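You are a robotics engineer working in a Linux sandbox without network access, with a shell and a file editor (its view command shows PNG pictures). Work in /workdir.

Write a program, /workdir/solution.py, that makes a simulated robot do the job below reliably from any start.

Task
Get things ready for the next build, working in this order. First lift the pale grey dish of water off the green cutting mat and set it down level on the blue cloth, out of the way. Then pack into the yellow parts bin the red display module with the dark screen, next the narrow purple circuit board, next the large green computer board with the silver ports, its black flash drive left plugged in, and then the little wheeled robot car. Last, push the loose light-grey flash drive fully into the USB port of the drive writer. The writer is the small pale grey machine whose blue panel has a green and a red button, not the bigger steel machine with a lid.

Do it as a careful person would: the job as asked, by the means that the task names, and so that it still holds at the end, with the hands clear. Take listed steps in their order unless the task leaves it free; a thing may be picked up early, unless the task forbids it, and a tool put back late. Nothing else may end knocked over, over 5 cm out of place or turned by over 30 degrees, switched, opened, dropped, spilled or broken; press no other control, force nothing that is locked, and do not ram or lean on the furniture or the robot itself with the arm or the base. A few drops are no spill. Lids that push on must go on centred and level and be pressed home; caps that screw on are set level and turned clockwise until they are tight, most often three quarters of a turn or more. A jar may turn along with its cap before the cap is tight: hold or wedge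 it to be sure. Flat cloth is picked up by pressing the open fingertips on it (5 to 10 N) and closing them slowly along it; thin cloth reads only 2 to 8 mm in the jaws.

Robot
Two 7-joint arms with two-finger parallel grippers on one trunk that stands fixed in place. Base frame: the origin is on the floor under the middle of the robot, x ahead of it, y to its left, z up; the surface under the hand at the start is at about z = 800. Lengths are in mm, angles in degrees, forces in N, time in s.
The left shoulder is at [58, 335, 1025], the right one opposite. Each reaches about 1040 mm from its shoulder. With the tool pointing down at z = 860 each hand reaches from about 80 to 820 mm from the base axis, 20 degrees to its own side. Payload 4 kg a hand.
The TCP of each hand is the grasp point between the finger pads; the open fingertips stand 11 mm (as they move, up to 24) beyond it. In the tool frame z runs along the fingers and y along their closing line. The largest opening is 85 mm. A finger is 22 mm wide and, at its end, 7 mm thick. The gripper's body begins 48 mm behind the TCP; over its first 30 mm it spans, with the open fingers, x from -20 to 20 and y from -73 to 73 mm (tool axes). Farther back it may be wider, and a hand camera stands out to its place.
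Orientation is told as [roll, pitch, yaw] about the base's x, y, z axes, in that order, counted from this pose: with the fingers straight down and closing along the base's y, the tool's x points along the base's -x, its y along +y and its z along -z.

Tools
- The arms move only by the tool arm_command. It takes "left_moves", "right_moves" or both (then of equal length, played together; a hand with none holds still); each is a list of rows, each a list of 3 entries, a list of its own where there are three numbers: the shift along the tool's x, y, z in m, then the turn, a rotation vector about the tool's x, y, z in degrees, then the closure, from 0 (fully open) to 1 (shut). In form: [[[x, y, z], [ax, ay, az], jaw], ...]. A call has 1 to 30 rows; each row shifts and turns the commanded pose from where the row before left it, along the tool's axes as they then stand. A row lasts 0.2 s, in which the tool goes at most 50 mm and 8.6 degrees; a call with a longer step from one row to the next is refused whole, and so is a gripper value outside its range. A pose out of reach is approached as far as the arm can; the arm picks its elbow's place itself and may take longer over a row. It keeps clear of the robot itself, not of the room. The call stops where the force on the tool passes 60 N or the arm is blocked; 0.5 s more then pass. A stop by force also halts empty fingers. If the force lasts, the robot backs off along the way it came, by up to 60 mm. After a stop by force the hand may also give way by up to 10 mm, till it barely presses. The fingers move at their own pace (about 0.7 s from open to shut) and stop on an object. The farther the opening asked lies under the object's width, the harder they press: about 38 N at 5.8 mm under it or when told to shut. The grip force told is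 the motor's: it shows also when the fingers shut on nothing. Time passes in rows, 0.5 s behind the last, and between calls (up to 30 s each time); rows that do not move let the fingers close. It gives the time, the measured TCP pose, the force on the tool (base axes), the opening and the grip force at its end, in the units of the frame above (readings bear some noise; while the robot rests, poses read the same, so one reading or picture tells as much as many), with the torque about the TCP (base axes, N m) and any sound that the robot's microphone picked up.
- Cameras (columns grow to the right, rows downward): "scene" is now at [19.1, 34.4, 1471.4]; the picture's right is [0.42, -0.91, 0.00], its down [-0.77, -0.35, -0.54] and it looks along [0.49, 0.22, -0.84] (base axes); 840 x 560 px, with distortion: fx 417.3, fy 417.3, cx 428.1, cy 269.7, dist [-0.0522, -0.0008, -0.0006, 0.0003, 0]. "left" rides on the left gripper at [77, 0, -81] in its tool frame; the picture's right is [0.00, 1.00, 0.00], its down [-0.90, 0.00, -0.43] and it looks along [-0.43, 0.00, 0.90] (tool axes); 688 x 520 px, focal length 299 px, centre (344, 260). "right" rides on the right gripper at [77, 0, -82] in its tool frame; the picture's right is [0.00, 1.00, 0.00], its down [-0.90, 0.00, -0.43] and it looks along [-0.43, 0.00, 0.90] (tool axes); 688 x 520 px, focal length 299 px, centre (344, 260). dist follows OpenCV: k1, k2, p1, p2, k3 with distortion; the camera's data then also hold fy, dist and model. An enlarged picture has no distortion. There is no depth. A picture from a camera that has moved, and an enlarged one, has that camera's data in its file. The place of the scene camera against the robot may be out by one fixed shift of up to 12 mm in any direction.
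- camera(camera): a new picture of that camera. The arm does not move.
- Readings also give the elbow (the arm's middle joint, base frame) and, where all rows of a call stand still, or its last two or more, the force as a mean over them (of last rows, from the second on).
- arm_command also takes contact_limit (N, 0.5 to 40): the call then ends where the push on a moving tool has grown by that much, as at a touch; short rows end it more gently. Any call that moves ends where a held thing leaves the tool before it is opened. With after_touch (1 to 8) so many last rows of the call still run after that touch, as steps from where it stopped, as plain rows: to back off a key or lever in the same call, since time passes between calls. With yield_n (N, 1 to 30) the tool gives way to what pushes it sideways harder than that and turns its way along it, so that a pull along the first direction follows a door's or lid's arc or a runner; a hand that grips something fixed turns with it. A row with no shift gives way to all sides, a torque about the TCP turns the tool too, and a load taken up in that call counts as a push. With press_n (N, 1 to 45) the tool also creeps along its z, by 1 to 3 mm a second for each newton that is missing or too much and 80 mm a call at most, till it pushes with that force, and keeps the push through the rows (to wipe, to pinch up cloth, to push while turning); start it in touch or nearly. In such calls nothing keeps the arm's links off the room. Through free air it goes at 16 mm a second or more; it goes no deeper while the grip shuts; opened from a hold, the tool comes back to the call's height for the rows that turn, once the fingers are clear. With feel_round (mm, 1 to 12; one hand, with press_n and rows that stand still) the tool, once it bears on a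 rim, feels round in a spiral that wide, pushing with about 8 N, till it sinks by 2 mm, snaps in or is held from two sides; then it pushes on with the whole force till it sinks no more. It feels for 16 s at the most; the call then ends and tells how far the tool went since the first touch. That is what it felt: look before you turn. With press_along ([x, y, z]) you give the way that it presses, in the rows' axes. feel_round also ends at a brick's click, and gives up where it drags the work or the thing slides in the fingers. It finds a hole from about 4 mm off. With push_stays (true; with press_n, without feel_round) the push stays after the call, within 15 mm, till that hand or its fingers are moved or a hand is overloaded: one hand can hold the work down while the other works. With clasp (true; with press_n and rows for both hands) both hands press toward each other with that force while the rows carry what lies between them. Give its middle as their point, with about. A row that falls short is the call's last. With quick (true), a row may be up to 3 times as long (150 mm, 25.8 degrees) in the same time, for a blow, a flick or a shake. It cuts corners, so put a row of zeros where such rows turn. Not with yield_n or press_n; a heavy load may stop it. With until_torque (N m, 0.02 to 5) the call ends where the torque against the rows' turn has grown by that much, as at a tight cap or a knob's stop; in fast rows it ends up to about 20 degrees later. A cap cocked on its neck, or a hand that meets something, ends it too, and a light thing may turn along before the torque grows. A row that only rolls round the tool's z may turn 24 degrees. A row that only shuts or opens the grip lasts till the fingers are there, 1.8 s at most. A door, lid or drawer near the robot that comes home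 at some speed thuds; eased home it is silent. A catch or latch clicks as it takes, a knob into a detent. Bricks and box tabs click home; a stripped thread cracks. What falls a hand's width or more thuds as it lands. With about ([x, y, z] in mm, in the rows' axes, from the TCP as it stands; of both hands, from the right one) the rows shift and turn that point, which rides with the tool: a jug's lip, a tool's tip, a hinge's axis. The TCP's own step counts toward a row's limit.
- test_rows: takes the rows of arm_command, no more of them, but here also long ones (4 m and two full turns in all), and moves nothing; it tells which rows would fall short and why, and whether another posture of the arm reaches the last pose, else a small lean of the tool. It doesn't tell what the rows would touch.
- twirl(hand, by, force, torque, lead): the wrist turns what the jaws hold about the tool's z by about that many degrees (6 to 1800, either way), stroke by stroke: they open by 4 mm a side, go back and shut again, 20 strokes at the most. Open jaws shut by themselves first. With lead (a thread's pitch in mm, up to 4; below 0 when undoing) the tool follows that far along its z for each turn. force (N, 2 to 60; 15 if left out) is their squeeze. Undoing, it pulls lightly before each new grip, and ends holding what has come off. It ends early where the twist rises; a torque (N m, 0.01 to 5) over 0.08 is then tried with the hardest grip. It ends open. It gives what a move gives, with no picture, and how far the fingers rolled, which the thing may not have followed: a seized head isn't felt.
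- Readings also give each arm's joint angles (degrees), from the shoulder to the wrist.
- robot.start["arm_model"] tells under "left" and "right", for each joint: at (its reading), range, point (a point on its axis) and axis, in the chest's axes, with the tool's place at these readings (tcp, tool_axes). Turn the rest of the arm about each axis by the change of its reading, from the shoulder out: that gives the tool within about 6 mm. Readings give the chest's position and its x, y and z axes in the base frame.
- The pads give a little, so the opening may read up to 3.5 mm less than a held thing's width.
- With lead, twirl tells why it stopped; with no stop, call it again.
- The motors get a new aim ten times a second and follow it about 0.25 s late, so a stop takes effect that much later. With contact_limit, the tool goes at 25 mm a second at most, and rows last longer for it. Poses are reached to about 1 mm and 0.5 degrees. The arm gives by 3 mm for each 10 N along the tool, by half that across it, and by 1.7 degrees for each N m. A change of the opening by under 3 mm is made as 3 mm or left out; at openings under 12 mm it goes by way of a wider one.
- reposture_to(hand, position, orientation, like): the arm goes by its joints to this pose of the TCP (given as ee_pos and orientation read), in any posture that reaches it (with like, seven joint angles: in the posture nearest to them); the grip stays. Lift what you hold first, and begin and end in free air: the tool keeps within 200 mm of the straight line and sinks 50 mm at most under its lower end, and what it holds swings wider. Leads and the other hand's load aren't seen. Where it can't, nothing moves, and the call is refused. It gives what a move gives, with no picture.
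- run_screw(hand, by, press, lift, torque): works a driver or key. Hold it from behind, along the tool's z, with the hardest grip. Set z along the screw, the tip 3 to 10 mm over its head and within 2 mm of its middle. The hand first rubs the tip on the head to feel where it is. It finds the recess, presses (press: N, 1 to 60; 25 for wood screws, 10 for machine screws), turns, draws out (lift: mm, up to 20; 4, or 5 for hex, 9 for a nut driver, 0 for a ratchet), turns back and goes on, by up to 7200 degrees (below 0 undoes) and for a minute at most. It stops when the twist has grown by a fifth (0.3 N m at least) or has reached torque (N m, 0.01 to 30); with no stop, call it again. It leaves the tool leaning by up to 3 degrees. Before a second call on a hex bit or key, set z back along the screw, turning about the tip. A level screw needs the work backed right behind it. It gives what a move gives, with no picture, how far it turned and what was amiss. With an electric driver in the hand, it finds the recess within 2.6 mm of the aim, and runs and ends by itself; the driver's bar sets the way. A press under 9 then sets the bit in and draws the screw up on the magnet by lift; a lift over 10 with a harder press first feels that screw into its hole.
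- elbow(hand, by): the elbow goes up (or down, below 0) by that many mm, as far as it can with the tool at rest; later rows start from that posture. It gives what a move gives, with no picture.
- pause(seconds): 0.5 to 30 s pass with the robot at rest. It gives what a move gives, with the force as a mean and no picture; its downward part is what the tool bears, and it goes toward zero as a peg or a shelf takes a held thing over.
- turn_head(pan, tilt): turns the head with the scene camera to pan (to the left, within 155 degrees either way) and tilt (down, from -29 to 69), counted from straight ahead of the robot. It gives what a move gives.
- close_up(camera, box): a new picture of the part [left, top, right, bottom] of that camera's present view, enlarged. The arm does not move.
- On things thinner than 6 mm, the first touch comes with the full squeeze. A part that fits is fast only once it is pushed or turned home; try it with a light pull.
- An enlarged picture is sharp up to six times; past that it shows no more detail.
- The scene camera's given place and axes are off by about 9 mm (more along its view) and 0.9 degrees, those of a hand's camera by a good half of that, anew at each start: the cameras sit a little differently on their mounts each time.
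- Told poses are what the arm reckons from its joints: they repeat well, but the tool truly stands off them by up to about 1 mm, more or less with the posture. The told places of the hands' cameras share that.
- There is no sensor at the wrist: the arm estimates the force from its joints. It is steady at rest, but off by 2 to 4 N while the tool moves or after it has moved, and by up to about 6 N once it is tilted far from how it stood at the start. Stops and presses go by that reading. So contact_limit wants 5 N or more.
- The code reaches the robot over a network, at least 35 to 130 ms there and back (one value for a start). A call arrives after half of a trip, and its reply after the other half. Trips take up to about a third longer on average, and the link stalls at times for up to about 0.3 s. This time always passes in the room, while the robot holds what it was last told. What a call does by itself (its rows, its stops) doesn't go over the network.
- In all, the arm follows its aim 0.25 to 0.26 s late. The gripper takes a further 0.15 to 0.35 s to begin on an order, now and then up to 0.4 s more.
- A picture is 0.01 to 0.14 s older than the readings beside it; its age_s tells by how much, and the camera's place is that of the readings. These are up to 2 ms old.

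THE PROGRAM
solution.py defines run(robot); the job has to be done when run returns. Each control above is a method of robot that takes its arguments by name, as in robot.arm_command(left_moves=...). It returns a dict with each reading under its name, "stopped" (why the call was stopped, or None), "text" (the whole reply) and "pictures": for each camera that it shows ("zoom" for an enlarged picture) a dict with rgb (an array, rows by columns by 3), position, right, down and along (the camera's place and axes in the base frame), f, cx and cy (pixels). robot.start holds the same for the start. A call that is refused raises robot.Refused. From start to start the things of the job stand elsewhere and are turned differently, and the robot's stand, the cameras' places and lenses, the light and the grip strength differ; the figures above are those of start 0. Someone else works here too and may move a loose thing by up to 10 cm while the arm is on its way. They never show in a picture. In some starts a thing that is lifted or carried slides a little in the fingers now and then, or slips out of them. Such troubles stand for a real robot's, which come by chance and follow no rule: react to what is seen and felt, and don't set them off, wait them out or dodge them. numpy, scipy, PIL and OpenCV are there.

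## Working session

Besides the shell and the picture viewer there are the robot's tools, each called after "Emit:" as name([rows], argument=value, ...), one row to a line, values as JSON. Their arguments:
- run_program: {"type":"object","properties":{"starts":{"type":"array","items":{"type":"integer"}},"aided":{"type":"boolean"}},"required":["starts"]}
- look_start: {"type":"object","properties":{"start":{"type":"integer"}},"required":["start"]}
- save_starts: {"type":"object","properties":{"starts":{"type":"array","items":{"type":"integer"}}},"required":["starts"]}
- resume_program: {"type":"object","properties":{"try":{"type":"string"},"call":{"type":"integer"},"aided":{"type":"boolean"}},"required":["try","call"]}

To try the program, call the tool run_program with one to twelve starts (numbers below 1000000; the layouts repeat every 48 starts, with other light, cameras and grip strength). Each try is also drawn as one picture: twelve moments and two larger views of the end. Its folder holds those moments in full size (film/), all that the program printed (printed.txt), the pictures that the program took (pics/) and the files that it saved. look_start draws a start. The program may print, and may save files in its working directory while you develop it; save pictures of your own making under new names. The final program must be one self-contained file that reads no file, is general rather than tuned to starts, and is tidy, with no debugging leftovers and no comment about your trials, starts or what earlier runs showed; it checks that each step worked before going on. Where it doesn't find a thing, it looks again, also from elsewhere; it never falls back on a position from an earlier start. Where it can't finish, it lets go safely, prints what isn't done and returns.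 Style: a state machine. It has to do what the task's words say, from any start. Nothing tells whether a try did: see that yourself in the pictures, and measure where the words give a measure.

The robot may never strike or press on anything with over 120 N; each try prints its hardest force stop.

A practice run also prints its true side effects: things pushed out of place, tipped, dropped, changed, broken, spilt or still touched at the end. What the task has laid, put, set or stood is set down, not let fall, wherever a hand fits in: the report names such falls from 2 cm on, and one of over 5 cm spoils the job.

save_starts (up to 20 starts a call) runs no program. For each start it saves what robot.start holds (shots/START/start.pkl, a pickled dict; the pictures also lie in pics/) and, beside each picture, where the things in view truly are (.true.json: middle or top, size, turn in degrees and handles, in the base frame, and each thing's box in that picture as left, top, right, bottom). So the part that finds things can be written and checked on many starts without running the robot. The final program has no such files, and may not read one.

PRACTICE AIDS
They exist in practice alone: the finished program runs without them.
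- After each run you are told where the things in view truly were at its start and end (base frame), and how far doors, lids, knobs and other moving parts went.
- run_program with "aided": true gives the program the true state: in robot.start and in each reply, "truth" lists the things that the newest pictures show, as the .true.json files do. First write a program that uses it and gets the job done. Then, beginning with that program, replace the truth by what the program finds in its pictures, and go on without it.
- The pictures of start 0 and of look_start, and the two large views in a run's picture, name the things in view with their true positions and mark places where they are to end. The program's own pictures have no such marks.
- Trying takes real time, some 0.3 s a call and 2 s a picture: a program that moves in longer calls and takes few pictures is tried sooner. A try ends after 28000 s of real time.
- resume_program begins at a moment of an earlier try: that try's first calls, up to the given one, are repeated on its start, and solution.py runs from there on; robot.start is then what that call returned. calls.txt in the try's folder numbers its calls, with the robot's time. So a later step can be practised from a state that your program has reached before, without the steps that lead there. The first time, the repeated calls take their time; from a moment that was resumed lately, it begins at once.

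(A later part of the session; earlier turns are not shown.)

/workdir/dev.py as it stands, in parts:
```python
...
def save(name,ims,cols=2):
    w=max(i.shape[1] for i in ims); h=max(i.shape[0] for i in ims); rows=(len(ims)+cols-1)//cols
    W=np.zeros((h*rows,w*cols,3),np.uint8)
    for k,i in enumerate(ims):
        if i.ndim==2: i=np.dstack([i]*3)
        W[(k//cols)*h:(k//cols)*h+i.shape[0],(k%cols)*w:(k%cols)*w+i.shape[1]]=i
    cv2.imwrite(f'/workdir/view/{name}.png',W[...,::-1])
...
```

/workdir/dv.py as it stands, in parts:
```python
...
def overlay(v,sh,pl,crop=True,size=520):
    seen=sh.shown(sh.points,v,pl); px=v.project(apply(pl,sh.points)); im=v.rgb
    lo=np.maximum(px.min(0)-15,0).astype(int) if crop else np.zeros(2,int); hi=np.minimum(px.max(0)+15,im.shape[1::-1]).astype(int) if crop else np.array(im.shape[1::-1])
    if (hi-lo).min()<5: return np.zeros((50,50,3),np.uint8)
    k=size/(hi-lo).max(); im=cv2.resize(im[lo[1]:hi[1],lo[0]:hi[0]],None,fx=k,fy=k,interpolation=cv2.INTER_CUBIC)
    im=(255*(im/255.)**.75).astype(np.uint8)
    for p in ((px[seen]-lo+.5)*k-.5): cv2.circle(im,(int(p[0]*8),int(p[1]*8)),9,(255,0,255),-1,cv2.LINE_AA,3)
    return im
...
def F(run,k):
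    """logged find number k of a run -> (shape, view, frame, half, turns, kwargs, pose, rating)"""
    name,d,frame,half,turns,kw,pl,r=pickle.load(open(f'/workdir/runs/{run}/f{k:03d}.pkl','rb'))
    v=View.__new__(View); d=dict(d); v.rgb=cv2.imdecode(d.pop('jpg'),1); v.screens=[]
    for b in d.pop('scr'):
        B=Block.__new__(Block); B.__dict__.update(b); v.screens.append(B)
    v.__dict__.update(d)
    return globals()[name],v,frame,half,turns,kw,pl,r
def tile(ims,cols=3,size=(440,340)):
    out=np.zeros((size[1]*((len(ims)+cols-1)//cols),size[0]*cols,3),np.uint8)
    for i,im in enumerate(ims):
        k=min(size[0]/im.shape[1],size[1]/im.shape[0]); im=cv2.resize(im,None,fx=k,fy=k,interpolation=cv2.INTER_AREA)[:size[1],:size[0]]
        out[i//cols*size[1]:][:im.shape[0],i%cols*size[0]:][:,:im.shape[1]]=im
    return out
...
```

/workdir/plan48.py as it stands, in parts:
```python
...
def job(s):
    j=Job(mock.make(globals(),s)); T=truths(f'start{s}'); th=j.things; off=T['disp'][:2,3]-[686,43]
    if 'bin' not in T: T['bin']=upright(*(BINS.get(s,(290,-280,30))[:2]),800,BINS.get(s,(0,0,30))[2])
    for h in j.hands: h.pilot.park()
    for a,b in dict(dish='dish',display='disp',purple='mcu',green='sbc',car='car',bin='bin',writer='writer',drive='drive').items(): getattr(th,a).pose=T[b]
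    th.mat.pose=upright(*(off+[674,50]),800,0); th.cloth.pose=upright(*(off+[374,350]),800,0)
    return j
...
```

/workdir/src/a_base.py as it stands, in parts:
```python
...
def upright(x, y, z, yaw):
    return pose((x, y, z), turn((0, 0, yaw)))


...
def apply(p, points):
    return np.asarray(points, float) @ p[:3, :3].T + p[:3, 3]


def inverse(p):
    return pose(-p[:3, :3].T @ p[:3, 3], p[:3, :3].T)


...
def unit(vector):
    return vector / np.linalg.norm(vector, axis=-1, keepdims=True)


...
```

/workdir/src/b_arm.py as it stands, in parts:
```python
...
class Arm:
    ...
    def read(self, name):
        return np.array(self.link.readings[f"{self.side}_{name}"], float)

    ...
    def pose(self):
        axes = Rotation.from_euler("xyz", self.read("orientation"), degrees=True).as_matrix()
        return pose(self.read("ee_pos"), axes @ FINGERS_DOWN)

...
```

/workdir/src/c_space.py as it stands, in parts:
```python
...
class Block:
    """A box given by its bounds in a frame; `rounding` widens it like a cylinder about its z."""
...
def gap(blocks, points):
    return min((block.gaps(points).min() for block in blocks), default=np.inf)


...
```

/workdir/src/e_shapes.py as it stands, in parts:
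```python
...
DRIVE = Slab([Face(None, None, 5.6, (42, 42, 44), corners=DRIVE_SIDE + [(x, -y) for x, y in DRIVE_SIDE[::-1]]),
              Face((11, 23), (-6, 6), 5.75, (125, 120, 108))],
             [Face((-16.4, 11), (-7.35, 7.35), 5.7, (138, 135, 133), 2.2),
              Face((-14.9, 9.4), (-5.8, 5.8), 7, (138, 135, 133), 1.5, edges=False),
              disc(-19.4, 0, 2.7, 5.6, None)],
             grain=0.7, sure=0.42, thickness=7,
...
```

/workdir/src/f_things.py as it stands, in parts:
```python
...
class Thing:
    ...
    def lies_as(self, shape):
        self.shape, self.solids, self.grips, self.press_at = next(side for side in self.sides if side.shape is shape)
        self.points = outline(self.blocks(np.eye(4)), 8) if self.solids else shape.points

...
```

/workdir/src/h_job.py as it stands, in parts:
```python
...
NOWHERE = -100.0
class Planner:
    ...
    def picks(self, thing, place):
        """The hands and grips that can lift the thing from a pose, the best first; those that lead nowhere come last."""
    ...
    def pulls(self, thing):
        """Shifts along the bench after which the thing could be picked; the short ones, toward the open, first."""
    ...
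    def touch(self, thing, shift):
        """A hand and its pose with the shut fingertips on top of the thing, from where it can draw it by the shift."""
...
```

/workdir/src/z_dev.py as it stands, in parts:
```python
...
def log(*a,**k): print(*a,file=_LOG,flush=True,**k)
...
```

View /workdir/runs/022_start0/film.png

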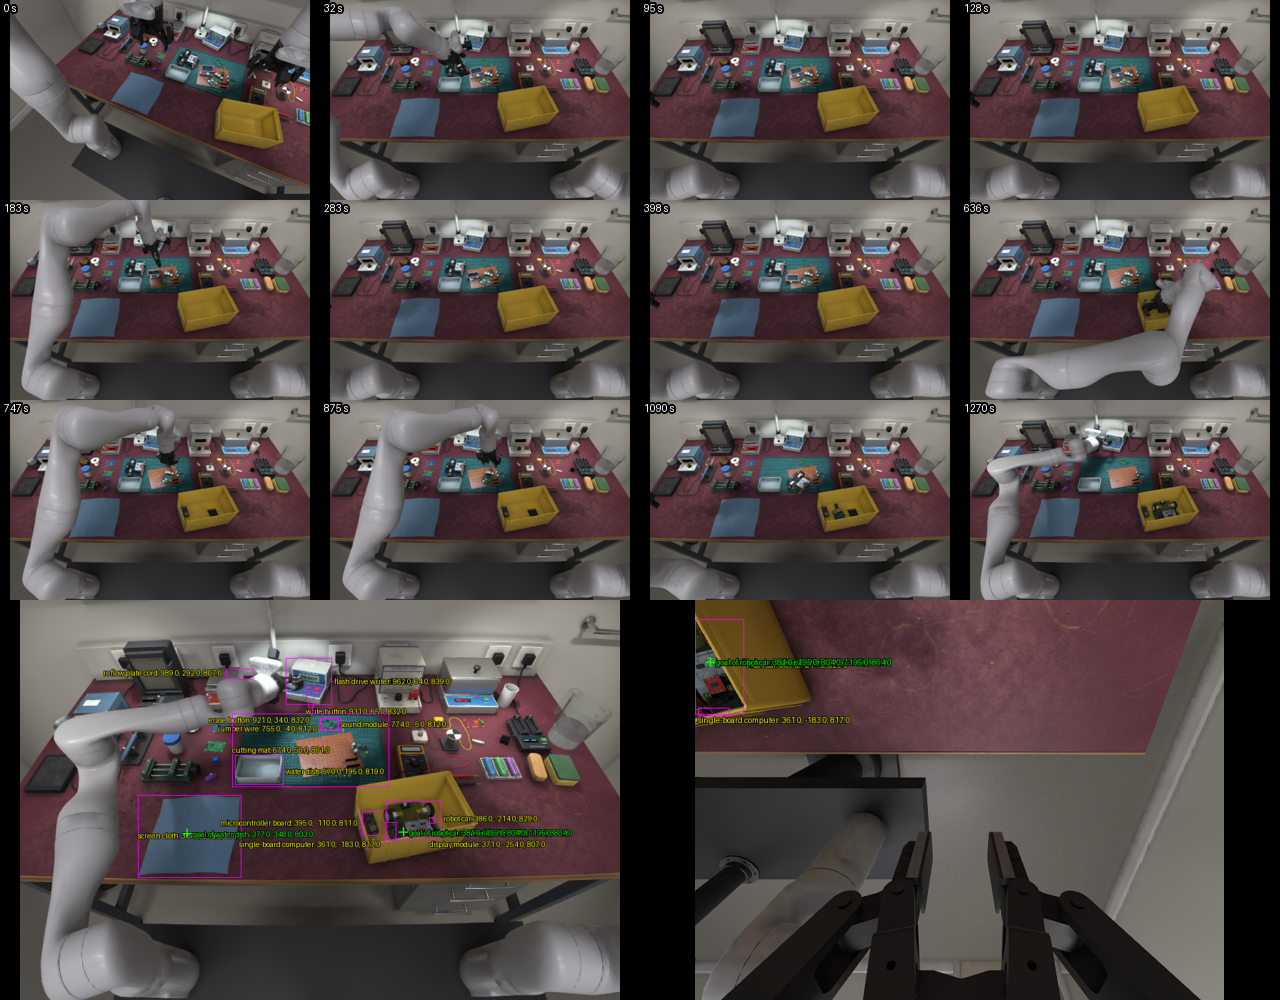

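```bash
cd /workdir; cat lg; ./lg 022_start0 'FORCED DROP green' 70 | cut -c1-200; cat dv.py
```

```text
#!/bin/bash
# lg run 'from regex' [max lines] [skip]
awk -v a="$2" '$0~a{on=1} on{print}' runs/$1/log.txt | grep -v "stops so far" | sed -e "s/{'contact_limit': \([0-9.]*\)}/CL/; s/'press_along': \[[^]]*\]//; s/ call [0-9]* r / r /; s/ [0-9.]*s$//; s/  */ /g; s/STOP row \([0-9]*\) ([a-z]* hand): the force on the tool changed.*/TOUCH \1/; s/ real [0-9]*//; s/ arm / /" | if [ -z "$Q" ]; then sed 's/ Q [-0-9 ]*/ /'; else cat; fi | if [ -n "$R" ]; then sed 's/\.[0-9] / /g'; else cat; fi | cut -c1-${W:-130} | tail -n +$((${4:-0}+1)) | head -${3:-60}
## FORCED DROP green computer board 0 14 619.4 -18.2 871.0 -1.0 -3.1 -24.4
297 t745 l 4 P 646.4 -29.0 901.9 O 0.3 14.2 155.9 F -0.7 -0.9 -0.3 w 64.4 
298 t748 l 4 P 646.4 -29.0 901.9 O 0.3 14.2 155.9 F -0.7 -0.7 -0.3 w 0.0 
!! TROUBLE forced drop
== recover green computer board call 298
299 t750 l 4 P 646.5 -29.0 901.9 O 0.3 14.2 155.9 F -0.6 -0.8 -0.2 w 62.5 
300 t754 l 20 P 268.9 539.6 1089.9 O 0.2 0.1 -179.9 F -0.8 -1.5 0.8 w 62.5 
 find#168 BIN r 2.24 379.1 -192.3 799.9 -0.1 0.0 -169.0 | rel -0.4 2.3 -0.1 -0.1 0.0 -169.0
 find#169 BIN r 2.12 379.2 -192.4 799.9 -0.1 0.0 -168.9 | rel -0.1 0.1 -0.1 -0.0 -0.1 0.1
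303 t760 r 4 P 269.2 -539.8 1090.1 O 0.0 -0.2 179.9 F -0.7 1.8 1.0 w 85.1 
304 t763 r 11 P 350.4 -204.4 1101.4 O 0.4 25.2 -155.8 F -1.7 -0.3 1.5 w 85.1 
 find#170 BIN r 2.25 379.8 -194.5 798.7 0.0 0.0 -169.0 | rel -0.2 2.2 -1.2 -0.0 0.0 -0.1
 find#171 BIN r 1.61 384.2 -216.7 799.0 -0.0 -0.0 11.0 | rel 0.2 -24.9 -0.9 -0.0 -0.0 -0.1
306 t768 r 11 P 270.3 -540.9 1088.5 O -0.1 -0.2 180.0 F 1.4 2.6 0.0 w 85.1 
== seek green computer board call 307
 changes [([638.0, -21.0], 76)] hint [619. -18.]
 find#172 GREEN_BOARD r 1.51 627.5 -24.5 804.0 0.0 0.0 -20.5 | rel -10.8 -3.4 -0.0 0.0 0.0 -20.5
 find#173 GREEN_BOARD r 1.47 627.5 -24.6 804.0 0.0 0.0 -20.5 | rel -0.1 -0.1 -0.0 -0.0 0.0 0.0
 find#174 GREEN_BACK r 0.76 626.9 -27.3 804.0 -0.0 -0.0 -20.4 | rel -11.4 -6.2 -0.0 -0.0 -0.0 -20.4
 find#175 GREEN_BACK r 0.75 626.8 -27.4 804.0 -0.0 -0.0 -20.5 | rel -0.1 -0.1 0.0 -0.0 -0.0 -0.0
 SEEK -> green computer board GREEN_BOARD 627.5 -24.6 804.0 0.0 0.0 -20.5
 TRUTH single-board computer {'centre': [625.0, -24.0, 816.0], 'yaw': 70.0, 'tilt': 90, 'foot_top_z': [807.0, 825.0]}
== plan green computer board call 311
312 t780 l 4 P 269.2 539.5 1089.9 O 0.1 0.1 -179.9 F 0.0 -0.9 0.1 w 62.5 
== approach green computer board call 312
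313 t785 l 20 P 654.2 -34.7 899.0 O -0.1 13.9 159.3 F -1.3 0.0 -0.2 w 62.5 
 find#176 GREEN_BOARD r 1.52 625.8 -24.2 806.2 0.1 0.0 -20.2 | rel -1.7 -0.2 2.3 0.1 0.0 0.3
== grasp green computer board call 314
315 t787 l 5 P 653.5 -32.3 872.0 O 0.0 13.9 159.8 F -1.1 -1.3 0.9 w 62.5 
316 t790 l 16 CL P 654.1 -34.0 843.2 O 0.6 14.3 159.8 F -1.3 0.0 1.7 w 62.5 TOUCH 12
!! TROUBLE the fingers did not get round the green computer board
== recover green computer board call 316
317 t792 l 7 P 653.9 -34.2 883.3 O 0.1 14.2 159.6 F -0.6 -1.6 -0.6 w 62.5 
318 t797 l 21 P 266.4 537.9 1090.2 O 0.0 0.0 -179.7 F -0.6 -0.7 1.1 w 62.5 
319 t799 l 3 P 270.7 540.0 1090.1 O 0.0 0.0 -179.7 F -1.2 -0.8 -0.4 w 62.5 
 find#177 BIN r 2.19 379.1 -192.3 799.9 -0.1 -0.0 -169.0 | rel -0.7 2.3 -0.1 -0.1 -0.0 -169.0
 find#178 BIN r 2.11 379.2 -192.3 799.9 -0.1 0.0 -168.9 | rel -0.1 0.1 -0.1 -0.0 -0.1 0.1
322 t805 r 4 P 270.4 -540.7 1088.6 O -0.1 -0.1 180.0 F 1.3 2.5 -1.0 w 85.1 
323 t808 r 11 P 350.3 -204.3 1101.3 O 0.1 24.9 -155.9 F 0.6 -0.2 -1.4 w 85.1 
 find#179 BIN r 2.25 379.6 -194.4 798.7 -0.0 0.0 -168.9 | rel 0.0 2.1 -1.2 -0.0 0.0 -0.0
 find#180 BIN r 1.63 384.0 -216.7 799.0 -0.0 -0.0 11.1 | rel -0.0 -24.8 -0.8 -0.0 -0.0 -0.0
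325 t812 r 11 P 269.9 -540.4 1089.0 O -0.2 0.0 -179.8 F 0.1 2.1 0.3 w 85.1 
== seek green computer board call 326
 changes [([638.0, -22.0], 76)] hint [626. -24.]
 find#181 GREEN_BOARD r 1.50 627.6 -24.7 804.0 0.0 0.0 -20.5 | rel -10.7 -2.3 -0.0 0.0 0.0 -20.5
 find#182 GREEN_BOARD r 1.46 627.6 -24.8 804.0 0.0 0.0 -20.5 | rel -0.0 -0.1 -0.0 -0.0 0.0 -0.0
 find#183 GREEN_BACK r 0.66 627.0 -26.9 804.0 0.0 -0.0 -18.4 | rel -11.3 -4.6 -0.0 0.0 -0.0 -18.4
 find#184 GREEN_BACK r 0.75 626.9 -27.4 804.0 -0.0 -0.0 -20.4 | rel 0.1 -0.5 -0.0 -0.0 -0.0 -2.0
 SEEK -> green computer board GREEN_BOARD 627.6 -24.8 804.0 0.0 0.0 -20.5
 TRUTH single-board computer {'centre': [625.0, -25.0, 816.0], 'yaw': 70.0, 'tilt': 90, 'foot_top_z': [807.0, 825.0]}
== plan green computer board call 330
331 t825 l 4 P 270.7 540.0 1090.2 O 0.0 0.0 -179.7 F -0.8 -1.0 -0.4 w 62.5 
== approach green computer board call 331
332 t830 l 20 P 652.4 -35.5 899.0 O -0.2 13.9 159.1 F -0.3 -2.1 0.6 w 62.5 
 find#185 GREEN_BOARD r 1.52 625.9 -24.2 806.2 0.2 -0.0 -20.2 | rel -1.7 -0.0 2.3 0.2 0.0 0.3
== grasp green computer board call 333
334 t833 l 5 P 653.7 -33.4 871.9 O -0.1 14.0 159.6 F -0.1 -0.7 1.6 w 62.5 
335 t836 l 17 CL P 654.4 -34.1 842.7 O 0.6 14.2 160.1 F -1.1 -1.4 2.3 w 62.9 TOUCH 14
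!! TROUBLE the fingers did not get round the green computer board
== recover green computer board call 335
336 t838 l 7 P 653.5 -33.2 881.9 O 0.2 14.0 160.0 F -1.2 -1.3 -0.8 w 62.5 
337 t843 l 21 P 269.4 539.1 1090.3 O 0.0 0.1 180.0 F -0.9 -2.0 0.6 w 62.5 
 find#186 BIN r 2.20 379.1 -192.3 799.9 -0.1 -0.0 -169.0 | rel -0.5 2.1 -0.1 -0.1 -0.0 -169.0
 find#187 BIN r 2.11 379.2 -192.3 799.9 -0.1 0.0 -168.9 | rel -0.1 0.1 -0.1 -0.0 -0.1 0.1
340 t849 r 4 P 270.0 -540.2 1089.0 O -0.1 0.1 -179.8 F 1.5 0.6 0.9 w 85.1 
341 t852 r 11 P 350.0 -204.6 1101.4 O -0.2 24.9 -156.1 F 0.8 0.8 0.5 w 85.1 
 find#188 BIN r 2.25 379.5 -194.5 798.8 -0.0 0.0 -169.0 | rel 0.1 2.2 -1.1 -0.0 0.0 -0.1
 find#189 BIN r 1.67 383.9 -216.8 799.0 -0.0 -0.0 11.0 | rel -0.1 -24.9 -0.9 -0.0 -0.0 -0.1
343 t857 r 11 P 270.7 -540.4 1090.4 O 0.0 0.4 -179.8 F -0.1 2.3 0.5 w 85.1 
== seek green computer board call 344
import pickle,sys,time
for f in ['a_base','b_arm','c_space','d_sight','e_shapes','f_things']: exec(open(f'/workdir/src/{f}.py').read())
from dev import save
np.set_printoptions(suppress=True,precision=2,linewidth=170)
def V(n):
    v=View.__new__(View); v.screens=[]; v.__dict__.update(pickle.load(open(n,'rb'))); return v
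def grid(im,half,s,g=10,lab=20,gain=1):
    hx,hy=np.broadcast_to(half,2); im=(255*(im/255.)**(1/gain)).astype(np.uint8); ov=im.copy()
    for a in range(-int(hx//g)*g,int(hx)+1,g): k=int(round((a+hx)*s)); cv2.line(ov,(k,0),(k,im.shape[0]),(255,255,0) if a else (255,0,0),1)
    for a in range(-int(hy//g)*g,int(hy)+1,g): k=int(round((a+hy)*s)); cv2.line(ov,(0,k),(im.shape[1],k),(255,255,0) if a else (255,0,0),1)
    im=cv2.addWeighted(im,.75,ov,.25,0)
    for a in range(-int(hx//lab)*lab,int(hx)+1,lab): cv2.putText(im,str(a),(int((a+hx)*s)-8,10),0,.35,(0,255,255),1)
    for a in range(-int(hy//lab)*lab,int(hy)+1,lab): cv2.putText(im,str(a),(0,int((a+hy)*s)+4),0,.35,(0,255,255),1)
    return im
def d6(T): return np.r_[T[:3,3],turn_between(np.eye(4),T)]
import glob
def cals(d,c=(500,0)):
    out={}
    for h in ('left','right'):
        vs=[V(n) for n in sorted(glob.glob(f'{d}/cal_{h}_*.pkl'))]
        out[h]=calibrate(vs,upright(*c,805,0))[0]
    return out
def VC(n,c):
    v=V(n); v.pose=v.told@c; return v
def sweep(vs,fr,xy,half,zs):
    best=[]
    for z in zs:
        f=[cv2.cvtColor(v.flatten(fr@pose((*xy,z)),half,4)[0],cv2.COLOR_RGB2GRAY).astype(float) for v in vs]
        f=[a-cv2.GaussianBlur(a,(0,0),5) for a in f]
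        best.append(np.mean([np.corrcoef(a.ravel(),b.ravel())[0,1] for a,b in itertools.combinations(f,2)]))
    k=np.argmax(best); return round(float(zs[k]),1),round(float(best[k]),2)

import json
def overlay(v,sh,pl,crop=True,size=520):
    seen=sh.shown(sh.points,v,pl); px=v.project(apply(pl,sh.points)); im=v.rgb
    lo=np.maximum(px.min(0)-15,0).astype(int) if crop else np.zeros(2,int); hi=np.minimum(px.max(0)+15,im.shape[1::-1]).astype(int) if crop else np.array(im.shape[1::-1])
    if (hi-lo).min()<5: return np.zeros((50,50,3),np.uint8)
    k=size/(hi-lo).max(); im=cv2.resize(im[lo[1]:hi[1],lo[0]:hi[0]],None,fx=k,fy=k,interpolation=cv2.INTER_CUBIC)
    im=(255*(im/255.)**.75).astype(np.uint8)
    for p in ((px[seen]-lo+.5)*k-.5): cv2.circle(im,(int(p[0]*8),int(p[1]*8)),9,(255,0,255),-1,cv2.LINE_AA,3)
    return im
SH=dict(dish=(DISH,'water dish',803,0),disp=(DISPLAY,'display module',807,0),mcu=(PURPLE_BOARD,'microcontroller board',807,0),sbc=(GREEN_BOARD,'single-board computer',807,-90),
 car=(CAR,'robot car',803,0),drive=(DRIVE,None,800,0),writer=(WRITER,'flash drive writer',800,0),bin=(BIN,'parts bin',800,0))
def truths(d):
    s=int(d.rstrip('/').split('start')[-1])%48; T={}
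    for c in ['scene','left','right']:
        for t in json.load(open(f'/workdir/shots/{s}/pics/000_{c}.true.json'))['things']: T[t['name']]=t
    off=np.array(T['screen cloth']['centre'])-[377,348,801]; out={}
    for k,(sh,n,z,dy) in SH.items():
        if n is None: out[k]=upright(750+off[0],-229+off[1],z,20)
        elif n in T: out[k]=upright(*T[n]['centre'][:2],z,T[n]['yaw']+dy)
    return out

def F(run,k):
    """logged find number k of a run -> (shape, view, frame, half, turns, kwargs, pose, rating)"""
    name,d,frame,half,turns,kw,pl,r=pickle.load(open(f'/workdir/runs/{run}/f{k:03d}.pkl','rb'))
    v=View.__new__(View); d=dict(d); v.rgb=cv2.imdecode(d.pop('jpg'),1); v.screens=[]
    for b in d.pop('scr'):
        B=Block.__new__(Block); B.__dict__.update(b); v.screens.append(B)
    v.__dict__.update(d)
    return globals()[name],v,frame,half,turns,kw,pl,r
def tile(ims,cols=3,size=(440,340)):
    out=np.zeros((size[1]*((len(ims)+cols-1)//cols),size[0]*cols,3),np.uint8)
    for i,im in enumerate(ims):
        k=min(size[0]/im.shape[1],size[1]/im.shape[0]); im=cv2.resize(im,None,fx=k,fy=k,interpolation=cv2.INTER_AREA)[:size[1],:size[0]]
        out[i//cols*size[1]:][:im.shape[0],i%cols*size[0]:][:,:im.shape[1]]=im
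    return out
def show(run,ks,crop=False,cols=3,size=(440,340),name='f'):
    ims=[]
    for k in ks:
        sh,v,_,_,_,_,pl,r=F(run,k); im=np.ascontiguousarray(overlay(v,sh,pl,crop,max(size)))
        cv2.putText(im,f'{k} {r:.2f}',(4,16),0,.55,(0,255,255),2); ims.append(im)
    save(name,[tile(ims,cols,size)],1)
def pics(run,names,cols=3,size=(440,340),gain=.7):
    d=glob.glob(f"/workdir/runs/{run}*")[0]; ims=[]
    for n in names:
        im=np.ascontiguousarray((255*(V(f'{d}/{n}.pkl').rgb/255.)**gain).astype(np.uint8)); cv2.putText(im,n,(4,26),0,.9,(0,255,255),2); ims.append(im)
    save('f',[tile(ims,cols,size)],1)
```

```bash
cd /workdir; python - <<'EOF'
from dv import *
import re
L=open('runs/022_start1/log.txt').read().split('== drag flash drive call 316')[1].split('== recover')[0]
print(L[:1500])
k=int(re.findall(r'find#(\d+) DRIVE',L)[0])
ims=[]
for run,k in (('022_start0',176),('022_start1',k)):
    sh,v,_,_,_,_,pl,r=F(run,k); ims.append(overlay(v,sh,pl,False,660))
save('f',[tile(ims,2,(660,500))],1)
EOF
```

```text
 real 864
317 t824 arm r 4  P 270.9 -541.4 1090.6 O 0.2 0.0 -179.8 F 1.4 0.2 0.2 w 85.2 Q  
318 t827 arm r 11  P 446.3 -241.9 1054.7 O 0.0 24.9 -166.6 F 1.0 -1.8 0.3 w 85.2 Q -2 -4 -13 114 -2 45 3 
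   find#174 DRIVE call 319 r 1.37 477.1 -236.9 802.5 0.9 -1.4 53.1 | rel -0.5 -0.7 -0.5 0.9 -1.4 53.1 1.3s
   find#175 DRIVE call 319 r 0.36 508.2 -253.1 810.4 70.0 -74.1 -70.7 | rel 30.7 -1.1 20.4 2.7 -93.6 2.2 1.2s
320 t832 arm r 11  P 269.5 -540.7 1089.0 O -0.1 0.4 -179.8 F 1.9 0.2 1.1 w 85.2 Q -23 -3 22 101 1 81 45 
!! TROUBLE the flash drive cannot be drawn into the open
```

View /workdir/view/f.png

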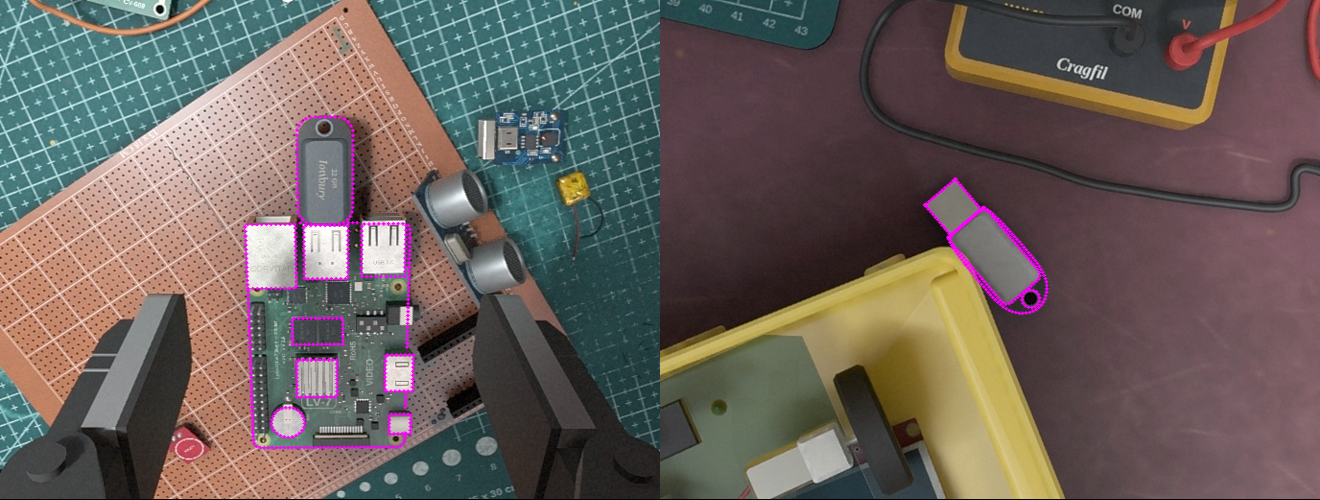

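```bash
cd /workdir; cat why.py; sed -n 1,60p mockrun.py; grep -n "def points_down" -A4 src/a_base.py; ./lg 022_start0 '== drag display' 24 | cut -c1-200
```

```text
import sys
exec(open('/workdir/mockrun.py').read().rsplit("if __name__",1)[0])
np.set_printoptions(formatter={'float':lambda x:'%.0f'%x})
def why(P,goal,step,sd):
    arm=P.arm; joints=arm.joints; body,blocks=P.body(),P.room.obstacles(arm); final=arm.chain.posture(goal)
    print(arm.side[0],'from',d6(arm.pose)[:3],'q',joints,'to',goal[:3,3],final)
    if final is None: return
    ends=min(P.clearance(q,body,blocks) for q in (joints,final))-2; margin=min(4,ends-3); out=[]
    for wp in P.routes(arm.pose,goal,(joints,final)):
        poses=[p for a,b in zip(wp,wp[1:]) if a is not b for p in blend(a,b,step,sd)]; q=joints; least=min(-3,arm.chain.leeway(q)-1); r='ok'; lo=999
        for i,t in enumerate(poses):
            q=arm.chain.track(q,t,3); tool=arm.chain.forward(q)[0]
            if distance(tool,t)>4 or angle(tool,t)>2: r='short'; break
            if arm.chain.leeway(q)<least: room=np.minimum(q-arm.chain.limits[:,0],arm.chain.limits[:,1]-q); room[[0,2,4,6]]-=12; room[3]=145-q[3]; r='J%d'%(np.argmin(room)+1); break
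            c=[P.clearance(q,body,[b]) for b in blocks]; lo=min(lo,min(c))
            if min(c)<margin: r='b%d'%np.argmin(c); break
        out.append((f'ok{lo:.0f}' if r=='ok' else f'{r}@{i}')+f'/{len(poses)}'+(f'r{P.risk(poses)}' if P.hazards else ''))
    print('   ends %.0f'%ends,*out[:11],'..',*out[-2:])
_r=Pilot.route
def route(self,goal,step,sd):
    w=_r(self,goal,step,sd)
    if w is None or (len(self.load) and len(w)>int(os.environ.get('N',44))): why(self,goal,step,sd)
    return w
Pilot.route=route
for s in map(int,sys.argv[1:]): play(s,skip=int(os.environ.get('SKIP',1)))
"""whole job on the kinematic stand-in, with sight replaced by the truth"""
exec(open('/workdir/plan48.py').read().split("if __name__")[0])
import os
def log(*a,**k): pass
_d6=d6
def play(s,verbose=False,move=None,skip=0):
    j=Job(mock.make(globals(),s)); T=truths(f'start{s}'); th=j.things; off=T['disp'][:2,3]-[686,43]; R=j.link.robot
    if 'bin' not in T: T['bin']=upright(*(BINS.get(s,(290,-280,30))[:2]),800,BINS.get(s,(0,0,30))[2])
    W={getattr(th,a).name:T[b] for a,b in dict(dish='dish',display='disp',purple='mcu',green='sbc',car='car',bin='bin',writer='writer',drive='drive').items()}
    W[th.mat.name]=upright(*(off+[674,50]),800,0); W[th.cloth.name]=upright(*(off+[374,350]),800,0)
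    if move: move(W)
    S=j.scout; notes=[]
    def req(t,hint=None):
        if t.pose is None: t.pose=W[t.name]
        return True
    S.locate=req; S.refit=S.pinpoint=S.search=lambda *a,**k:True; S.check_goal=lambda g:None; S.remember=lambda:None; S.gauge_bin=lambda *a:None
    S.free_places=lambda t:[upright(*apply(th.mat.pose,(-120,y,0))[:2],800,0) for y in (0,70)]
    def survey():
        for h in j.hands: h.pilot.park()
        req(th.mat); req(th.bin); fr=apply(th.mat.pose,(-74,0,5))
        if not skip and not os.environ.get('ONLY'):
          for h in j.hands: h.tour(fr); h.pilot.park()
        del j.errands[:skip]
        if skip: W[th.dish.name]=upright(*W[th.cloth.name][:2,3],803,0)
        if os.environ.get('ONLY'): del j.errands[1:]
        return j.take_stock
    j.survey=survey; j.finish=lambda:None
    for h in j.hands:
        h.check_hold=lambda:None; h.check_hold_in=lambda v:True
        def close_on(hold,h=h): h.arm.set_width(hold.width); return True
        h.close_on=close_on
        def creep(target,slow=12,limit=6,h=h):
            if j.hand is h and h.held and h.held not in (th.drive,th.dish) or (h.held is None and j.thing is th.drive and not j.planner.other(h).held): target=shifted(target,8*UP)
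            h.arm.line(target,step=5,step_deg=1); j.link.sounds.append('snap')
            if distance(h.arm.pose,target)>4: notes.append(f'short {distance(h.arm.pose,target):.0f} {j.thing.name}')
            return distance(h.arm.pose,target)
        h.creep=creep
        def unwind(f=h.pilot.unwind,h=h): notes.append('unwind %s %s'%(h.arm.side[0],j.state)); f()
        h.pilot.unwind=unwind
        def route(goal,*a,f=h.pilot.route,h=h):
            w=f(goal,*a)
            if w and h.pilot.spillable and len(w)>3 and os.environ.get('ONLY'):
                P=np.array([apply(p@inverse(h.grip.pose),th.dish.points) for p in w]); B=j.room.clutter(True)
                notes.append('dish %s n%d top %.0f gaps %.0f %.0f yaw %.0f'%(h.arm.side[0],len(w),P[:,:,2].min(1).max(),gap(B[1:4],P),gap(B[4:],P),angle(h.arm.pose,goal)))
            if w and h.held and not h.pilot.spillable and os.environ.get('FLY'):
                P=np.array([(p@inverse(h.grip.pose))[:3,3] for p in [h.arm.pose]+w]); L=np.linalg.norm(np.diff(P,axis=0),axis=1).sum()
                top=P[:,2].max()-800; x=apply(inverse(th.mat.pose),P)[:,0].min()+674; dd=np.linalg.norm(P[:,:2]-th.dish.pose[:2,3],axis=1).min()
                gb=gap(th.bin.blocks(th.bin.pose),P*[1,1,0]+[0,0,850]) if h.held is th.drive else 999
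                if top>int(os.environ['FLY']) or x<300 or dd<130 or gb<40: notes.append('%s:%s n%d top%.0f x%.0f d%.0f'%(j.state[:2],h.held.name[:3],len(w),top,x,dd)+(' b%.0f'%gb if gb<999 else ''))
            return w
        h.pilot.route=route
        def lal(holder,*a,f=h.look_at_load,h=h):
            v=f(holder,*a)
            if v is None: notes.append('NOVANTAGE '+j.state)
            else:
                p=holder.load_pose; e=v.pose[:3,3]; sg=unit(e-p[:3,3]); P=apply(p,holder.held.points)
                vis=lambda P:1-np.any([b.crossed(e,P) for b in v.screens],axis=0).mean()
                notes.append('v%s d%.0f y%.2f n%.2f s%.2f'%(j.state[0],distance(v.pose,p),abs(sg@holder.arm.pose[:3,1]),abs(sg@p[:3,2]),vis(P))+(' p%.2f'%vis(a[0]) if a else ''))
            return v
        h.look_at_load=lal
65:def points_down(tool):
66-    return tool[2, 2] < -0.72
67-
68-
69-def apply(p, points):
== drag display module call 95
96 t224 l 4 P 270.1 539.1 1089.9 O 0.2 0.0 -179.9 F 0.7 -1.9 -0.4 w 85.1 
97 t228 l 17 P 643.0 71.1 1050.7 O 0.0 24.9 155.8 F -1.4 -1.1 -0.1 w 85.1 
 find#45 DISPLAY r 1.44 662.0 58.4 811.0 -10.4 13.2 -87.5 | rel -11.8 0.1 8.0 -10.4 13.2 -87.5
 find#46 DISPLAY_BACK r 0.60 677.8 38.6 805.5 0.5 1.5 -179.3 | rel 4.0 -19.7 2.5 0.5 1.5 -179.3
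99 t236 l 18 P 269.0 539.5 1091.3 O 0.0 0.3 -179.9 F -0.5 -0.7 -0.4 w 85.1 
100 t240 l 4 P 269.0 539.5 1091.4 O 0.0 0.3 -179.9 F -0.5 -0.7 -0.4 w 0.0 
101 t245 l 19 P 667.9 58.5 916.1 O -0.1 11.6 -180.0 F -1.2 -1.3 -0.9 w 0.0 
102 t247 l 6 P 668.9 58.4 878.4 O -0.1 12.1 -179.9 F 0.2 -0.9 -0.3 w 0.0 
103 t251 l 20 CL P 669.8 58.4 846.9 O 0.0 12.3 -179.9 F -0.4 -0.8 1.5 w 0.0 TOUCH 17
104 t254 l 10 {'press_n': 8, } P 643.8 58.5 848.2 O 0.4 13.1 179.9 F 5.8 -1.0 7.5 w 0.0 
 > heard: pop
105 t256 l 9 P 640.3 57.6 909.9 O 0.0 12.0 179.9 F -0.7 -1.0 -1.2 w 0.0 
!! TROUBLE the display module had to be drawn into the open
== recover display module call 105
106 t260 l 18 P 269.2 540.4 1088.4 O 0.2 0.2 -180.0 F -0.4 -1.1 -0.3 w 0.0 
 find#47 BIN r 2.25 379.1 -192.3 799.9 -0.1 0.0 -169.0 | rel -0.6 2.1 -0.1 -0.1 0.0 -169.0
 find#48 BIN r 2.16 379.2 -192.4 799.9 -0.1 0.0 -168.9 | rel -0.1 0.1 -0.1 -0.0 -0.1 0.1
109 t266 r 4 P 270.2 -540.3 1090.8 O 0.0 -0.1 -179.9 F 1.1 1.3 1.2 w 85.1 
110 t269 r 11 P 350.5 -204.5 1101.3 O 0.0 24.8 -155.9 F 1.0 1.9 2.2 w 85.1 
 find#49 BIN r 2.39 379.9 -194.5 798.9 -0.0 0.0 -169.0 | rel -0.3 2.2 -1.0 -0.0 0.0 -0.1
 find#50 BIN r 1.72 384.3 -216.8 799.2 -0.0 -0.0 11.0 | rel 0.3 -25.0 -0.7 -0.0 -0.0 -0.1
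112 t274 r 11 P 269.8 -540.3 1089.0 O 0.0 0.5 -179.8 F -0.7 3.5 1.4 w 85.1 
== seek display module call 113
```

```bash
cd /workdir; sed -n 1,30p plan48.py; cat mr; cat src/e_shapes.py | sed -n 1,87p; nproc
```

```text
exec(open('/workdir/dv.py').read())
for f in ['g_hand','h_job']: exec(open(f'/workdir/src/{f}.py').read())
import mock
BINS={19:(317,-208,102)}
def job(s):
    j=Job(mock.make(globals(),s)); T=truths(f'start{s}'); th=j.things; off=T['disp'][:2,3]-[686,43]
    if 'bin' not in T: T['bin']=upright(*(BINS.get(s,(290,-280,30))[:2]),800,BINS.get(s,(0,0,30))[2])
    for h in j.hands: h.pilot.park()
    for a,b in dict(dish='dish',display='disp',purple='mcu',green='sbc',car='car',bin='bin',writer='writer',drive='drive').items(): getattr(th,a).pose=T[b]
    th.mat.pose=upright(*(off+[674,50]),800,0); th.cloth.pose=upright(*(off+[374,350]),800,0)
    return j
def gd(g):
    z=g.pose[:3,2]; return 'x%3.0f l%2.0f w%2.0f'%(apply(g.pose,(0,0,18))[0],np.degrees(np.arccos(z[0])),g.width)
if __name__=='__main__':
  cache={}
  for s in map(int,sys.argv[1:]) if sys.argv[1:] else range(48):
    j=job(s); P=j.planner; P.berths=cache; out='%2d'%s; t=time.time()
    while j.errands:
        th=j.thing; o=P.picks(th,th.pose)
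        if not o: out+=' | NONE'
        else:
            sc,h,g=o[0]; out+=' | %s%3.0f %2.0f %4.1f'%(h.arm.side[0],apply(g.pose,(0,0,fingertip(g.width)))[0],np.degrees(np.arcsin(g.pose[2,0])),sc)
            if th is j.things.drive:
                for _ in range(3):
                    b=P.best_spot(h,g,P.spots(th,g))
                    if b: out+=' seat %.1f room %.1f'%(b[0],b[1].room); break
                    n=P.onward_grip(h,g)
                    if not n: out+=' STUCK'; break
                    h,g=P.other(h),n[1]; out+=' >%s %s'%(h.arm.side[0],gd(g))
        j.errands.pop(0)
#!/bin/bash
(timeout 570 python mockrun.py $(seq 0 2 47) 2>&1 | grep -v "all done" > /tmp/m0.txt & timeout 570 python mockrun.py $(seq 1 2 47) 2>&1 | grep -v "all done" > /tmp/m1.txt; wait)
cat /tmp/m0.txt /tmp/m1.txt | sort -n | sed 's/unwind/U/g; s/:flash//g; s/rows [0-9]* rep [0-9]* //; s/relay 0 //; s/v[ha] d[^|]*|*//g; s/  */ /g' | cut -c1-220 | paste -sd';' | fold -w 4000


# ---------------------------------------------------------------- how the things of the job look

SILVER, WHITE, BLACK = (165, 168, 165), (200, 208, 205), (50, 54, 54)

MAT = Shape([Face((-150, 150), (-225, 225), 3, (35, 80, 80), 8)], grain=4.0, sure=0.25)

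CLOTH = Shape([Face((-110, 110), (-109, 109), 2, (58, 80, 100))], grain=6.0)

DISH = Shape([Face((-42, 42), (-61.5, 61.5), 1, None, 13),
              Face((-42.7, 42.7), (-62.3, 62.3), 32, (165, 180, 190), 13),
              Face((-40.2, 40.2), (-59.8, 59.8), 31.9, (125, 138, 143), 10.5)], grain=1.5)

DISPLAY = Shape([Face((-43, 43), (-25, 25), 5.6, (170, 65, 80), 1),
                 Face((-36.3, 32.8), (-25, 25), 8.7, WHITE),
                 Face((-34.8, 26.2), (-22.5, 22.5), 8.7, (50, 66, 75)),
                 Face((26.2, 30), (-22.5, 22.5), 8.7, (62, 105, 200))], grain=1.0, slope=0.105)

DISPLAY_BACK = Shape([Face((-43, 43), (-25, 25), 4.7, (165, 55, 68), 1),
                      Face((-34, -9.5), (-13, 13), 7.2, (145, 140, 130)),
                      Face((39.5, 42), (-17.7, 17.7), 7.2, None, edges=False)], grain=1.0)

PURPLE_OUTLINE = [(-31.4, -14.2), (26.8, -14.2), (32.9, -8.5), (32.9, 8.5), (26.8, 14.2), (-31.4, 14.2)]

PURPLE_BOARD = Shape([Face(None, None, 10, (68, 70, 95), corners=PURPLE_OUTLINE),
                      Face((8, 22.8), (-8, 8), 12.2, SILVER, 2),
                      Face((-32.7, -25), (-9.6, -1.2), 13.1, SILVER),
                      Face((-31.3, -25.1), (1.5, 9.4), 14.6, WHITE),
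                      Face((28.8, 31.3), (-3.2, 5.4), 11.2, (85, 115, 145)),
                      Face((-10.8, 0.8), (-6.8, 4.6), 10, None)], grain=0.8)

PURPLE_BACK = Shape([Face(None, None, 4.9, (58, 56, 76), corners=PURPLE_OUTLINE),
                     *(Face((-28, 23.5), ys, 7.4, None, edges=False) for ys in ((-13.9, -11.4), (11.4, 13.9)))],
                    grain=0.8, sure=0.5, slope=-0.047)

GREEN_BOARD = Shape([Face((-46.2, 40.6), (-28.4, 28.4), 2, (50, 90, 74), 3),
                     Face((-22.6, -8.2), (-2.9, 11.4), 6.6, SILVER),
                     Face((-4, 6), (-5.1, 12.9), 3, (71, 82, 85)),
                     Face((-20.2, -6.2), (-29.9, -20), 7.1, (120, 122, 115)),
                     Face((-38.6, -30.6), (-29.9, -22.1), 5.1, (120, 122, 115)),
                     Face((-39, 12.3), (22.7, 27.7), 6, BLACK, edges=False),
                     disc(-33.7, 15, 6.1, 5.1, SILVER),
                     Face((26.4, 43.8), (-24.5, -10.5), 17.5, SILVER),
                     Face((25.8, 43.5), (-6.1, 7.9), 17.8, SILVER),
                     Face((22, 43.5), (10.6, 26.6), 16, SILVER),
                     Face((43.6, 77.3), (-7.6, 9.7), 16.8, (69, 75, 78), 5)], grain=1.0)

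GREEN_BACK = Shape([Face((43.6, 77.3), (-9.7, 7.6), 6.1, (60, 63, 65), 5),
                    Face((40.6, 43.5), (-26.6, 24.5), 13.9, (130, 130, 122), edges=False),
                    Face((-46.2, 40.6), (-28.4, 28.4), 15.5, (50, 95, 74), 3)], grain=1.0, sure=0.45, slope=0.08)

CAR = Shape([Face((-2.1, 51.5), (-28, 40), 19, (185, 205, 218), 2),
             Face((29, 48.8), (-8.1, 14.2), 29, (190, 75, 80)),
             *(Face((43, 52.5), ys, 28.5, (95, 140, 105)) for ys in ((-17.6, -8), (15.7, 25.2))),
             *(Face((-33.6, -21.5), ys, 21.6, WHITE) for ys in ((-50, -20.5), (21, 51))),
             *(Face((-46.5, -8.5), ys, 22, BLACK, edges=False) for ys in ((-62.5, -52.5), (52.5, 62.5))),
             *(disc(48.4, y, 4.4, 14.5, SILVER) for y in (-53.5, 54.7))], grain=1.3, sure=0.3)

DRIVE_SIDE = [(11, 7), (9, 7.7), (4, 8.2), (-4, 8.5), (-12, 8.5), (-16, 7.9), (-18.5, 7), (-20.7, 5.3), (-22.3, 3), (-22.9, 1)]

DRIVE = Slab([Face(None, None, 5.6, (42, 42, 44), corners=DRIVE_SIDE + [(x, -y) for x, y in DRIVE_SIDE[::-1]]),
              Face((11, 23), (-6, 6), 5.75, (125, 120, 108))],
             [Face((-16.4, 11), (-7.35, 7.35), 5.7, (138, 135, 133), 2.2),
              Face((-14.9, 9.4), (-5.8, 5.8), 7, (138, 135, 133), 1.5, edges=False),
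              disc(-19.4, 0, 2.7, 5.6, None)],
             grain=0.7, sure=0.42, thickness=7,
             lines=[(x, s * y, 5.6) for x, y in ((23, 6), (11, 7)) for s in (1, -1)])

PORT = Shape([Face((-10.1, 10.1), (-6.1, 6.1), 0, SILVER, 2.3),
              Face((-6.3, 6.3), (-2.5, 2.5), 0, (45, 47, 47))], grain=0.5, sure=0.35)

WRITER = Shape([Face((-65, 65), (-74, 74), 3, None, 6),
                Face((-65, 65), (-74, 10), 29.5, SILVER, 6),
                Face((-61.1, 61.1), (-69.5, 2.9), 31, (59, 91, 130), 4),
                Face((-0.2, 16.2), (-36.3, -22.7), 35, (67, 149, 97), 3),
                Face((31.8, 48.4), (-36.3, -22.7), 35, (176, 78, 63), 3),
                Face((-45.3, -25.1), (-36.7, -24.5), 43, (140, 142, 140), 2.3),
                Face((-41.5, -28.9), (-33.1, -28.1), 43, (35, 37, 37)),
                Face((-64.5, 64.5), (4, 74), 78, WHITE)], grain=2.0, sure=0.38)

BIN = Shape([Face((-72, 72), ys, 124, (140, 114, 40), edges=False) for ys in ((-70, 98), (98, 114))],
            grain=2.0, sure=0.3, lines=[
    *([(x, -113, 125), (x, 113, 125)] for x in (-75, 75)),
    [(-70, 117.5, 125), (70, 117.5, 125)],
    [(-62, -117.3, 65), (62, -117.3, 65)],
    *([(s * 63, -117.5, 125), end] for s in (-1, 1) for end in ((s * 71, -117.5, 125), (s * 63, -117.3, 65)))])
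2
```

```bash
cd /workdir; cat > land.py <<'EOF'
"""how often a thing that has landed beside the bin can be got at"""
exec(open('/workdir/plan48.py').read().split("if __name__")[0])
def log(*a,**k): pass
def trial(s,name,rng,cache):
    j=job(s); P=j.planner; P.berths=cache; th=getattr(j.things,name); j.things.dish.pose=upright(*j.things.cloth.pose[:2,3],803,0)
    while j.thing is not th: j.errands.pop(0)
    th.lifted=True; B=j.things.bin.pose; foot=[Block(B,(-70,70),(-112,112),(0,50))]
    if len(th.sides)>1 and rng.random()<.3: th.lies_as(th.sides[1].shape)
    while True:
        pl=upright(*(B[:2,3]+rng.uniform(-220,220,2)),800,rng.uniform(-180,180))@th.rests[0]
        g=gap(foot,apply(pl,th.points)); d=pl[:2,3]-B[:2,3]; to=j.things.mat.pose[:2,3]-B[:2,3]
        if 0<g<35 and unit(d)@unit(to)>-0.1 and apply(inverse(j.things.mat.pose),pl[:3,3])[0]>-400: break
    th.pose=pl; t=time.time()
    o=P.picks(th,pl)
    if o: r='pick' if o[0][0]>NOWHERE/2 else 'relay'
    else:
        ways=((sh,f) for sh in P.pulls(th) if (f:=P.touch(th,sh))); w=next(ways,None)
        r='drag' if w else 'FAIL'
    return r,g,apply(inverse(B),pl[:3,3]),time.time()-t
if __name__=='__main__':
    import collections as C
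    for name in sys.argv[2:]:
        rng=np.random.default_rng(1); cache={}; c=C.Counter(); tt=0
        for k in range(int(sys.argv[1])):
            s=int(rng.integers(48)); r,g,p,t=trial(s,name,rng,cache); c[r]+=1; tt=max(tt,t)
            if r=='FAIL': print('  ',name,s,'gap %.0f'%g,p[:2].round(),'%.0fs'%t,flush=True)
        print(name,dict(c),'max %.0fs'%tt,flush=True)
EOF
(timeout 550 python land.py 20 drive > /tmp/l1.txt 2>&1 & timeout 550 python land.py 20 display purple green car > /tmp/l2.txt 2>&1; wait); cat /tmp/l1.txt /tmp/l2.txt
```

```text
   drive 39 gap 12 [ 91. -73.] 92s
drive {'pick': 12, 'drag': 7, 'FAIL': 1} max 92s
display {'pick': 12, 'relay': 2, 'drag': 6} max 2s
   purple 10 gap 2 [  6. 128.] 7s
purple {'drag': 3, 'pick': 15, 'relay': 1, 'FAIL': 1} max 7s
green {'pick': 12, 'drag': 5, 'relay': 3} max 1s
car {'drag': 1, 'pick': 17, 'relay': 2} max 2s
```

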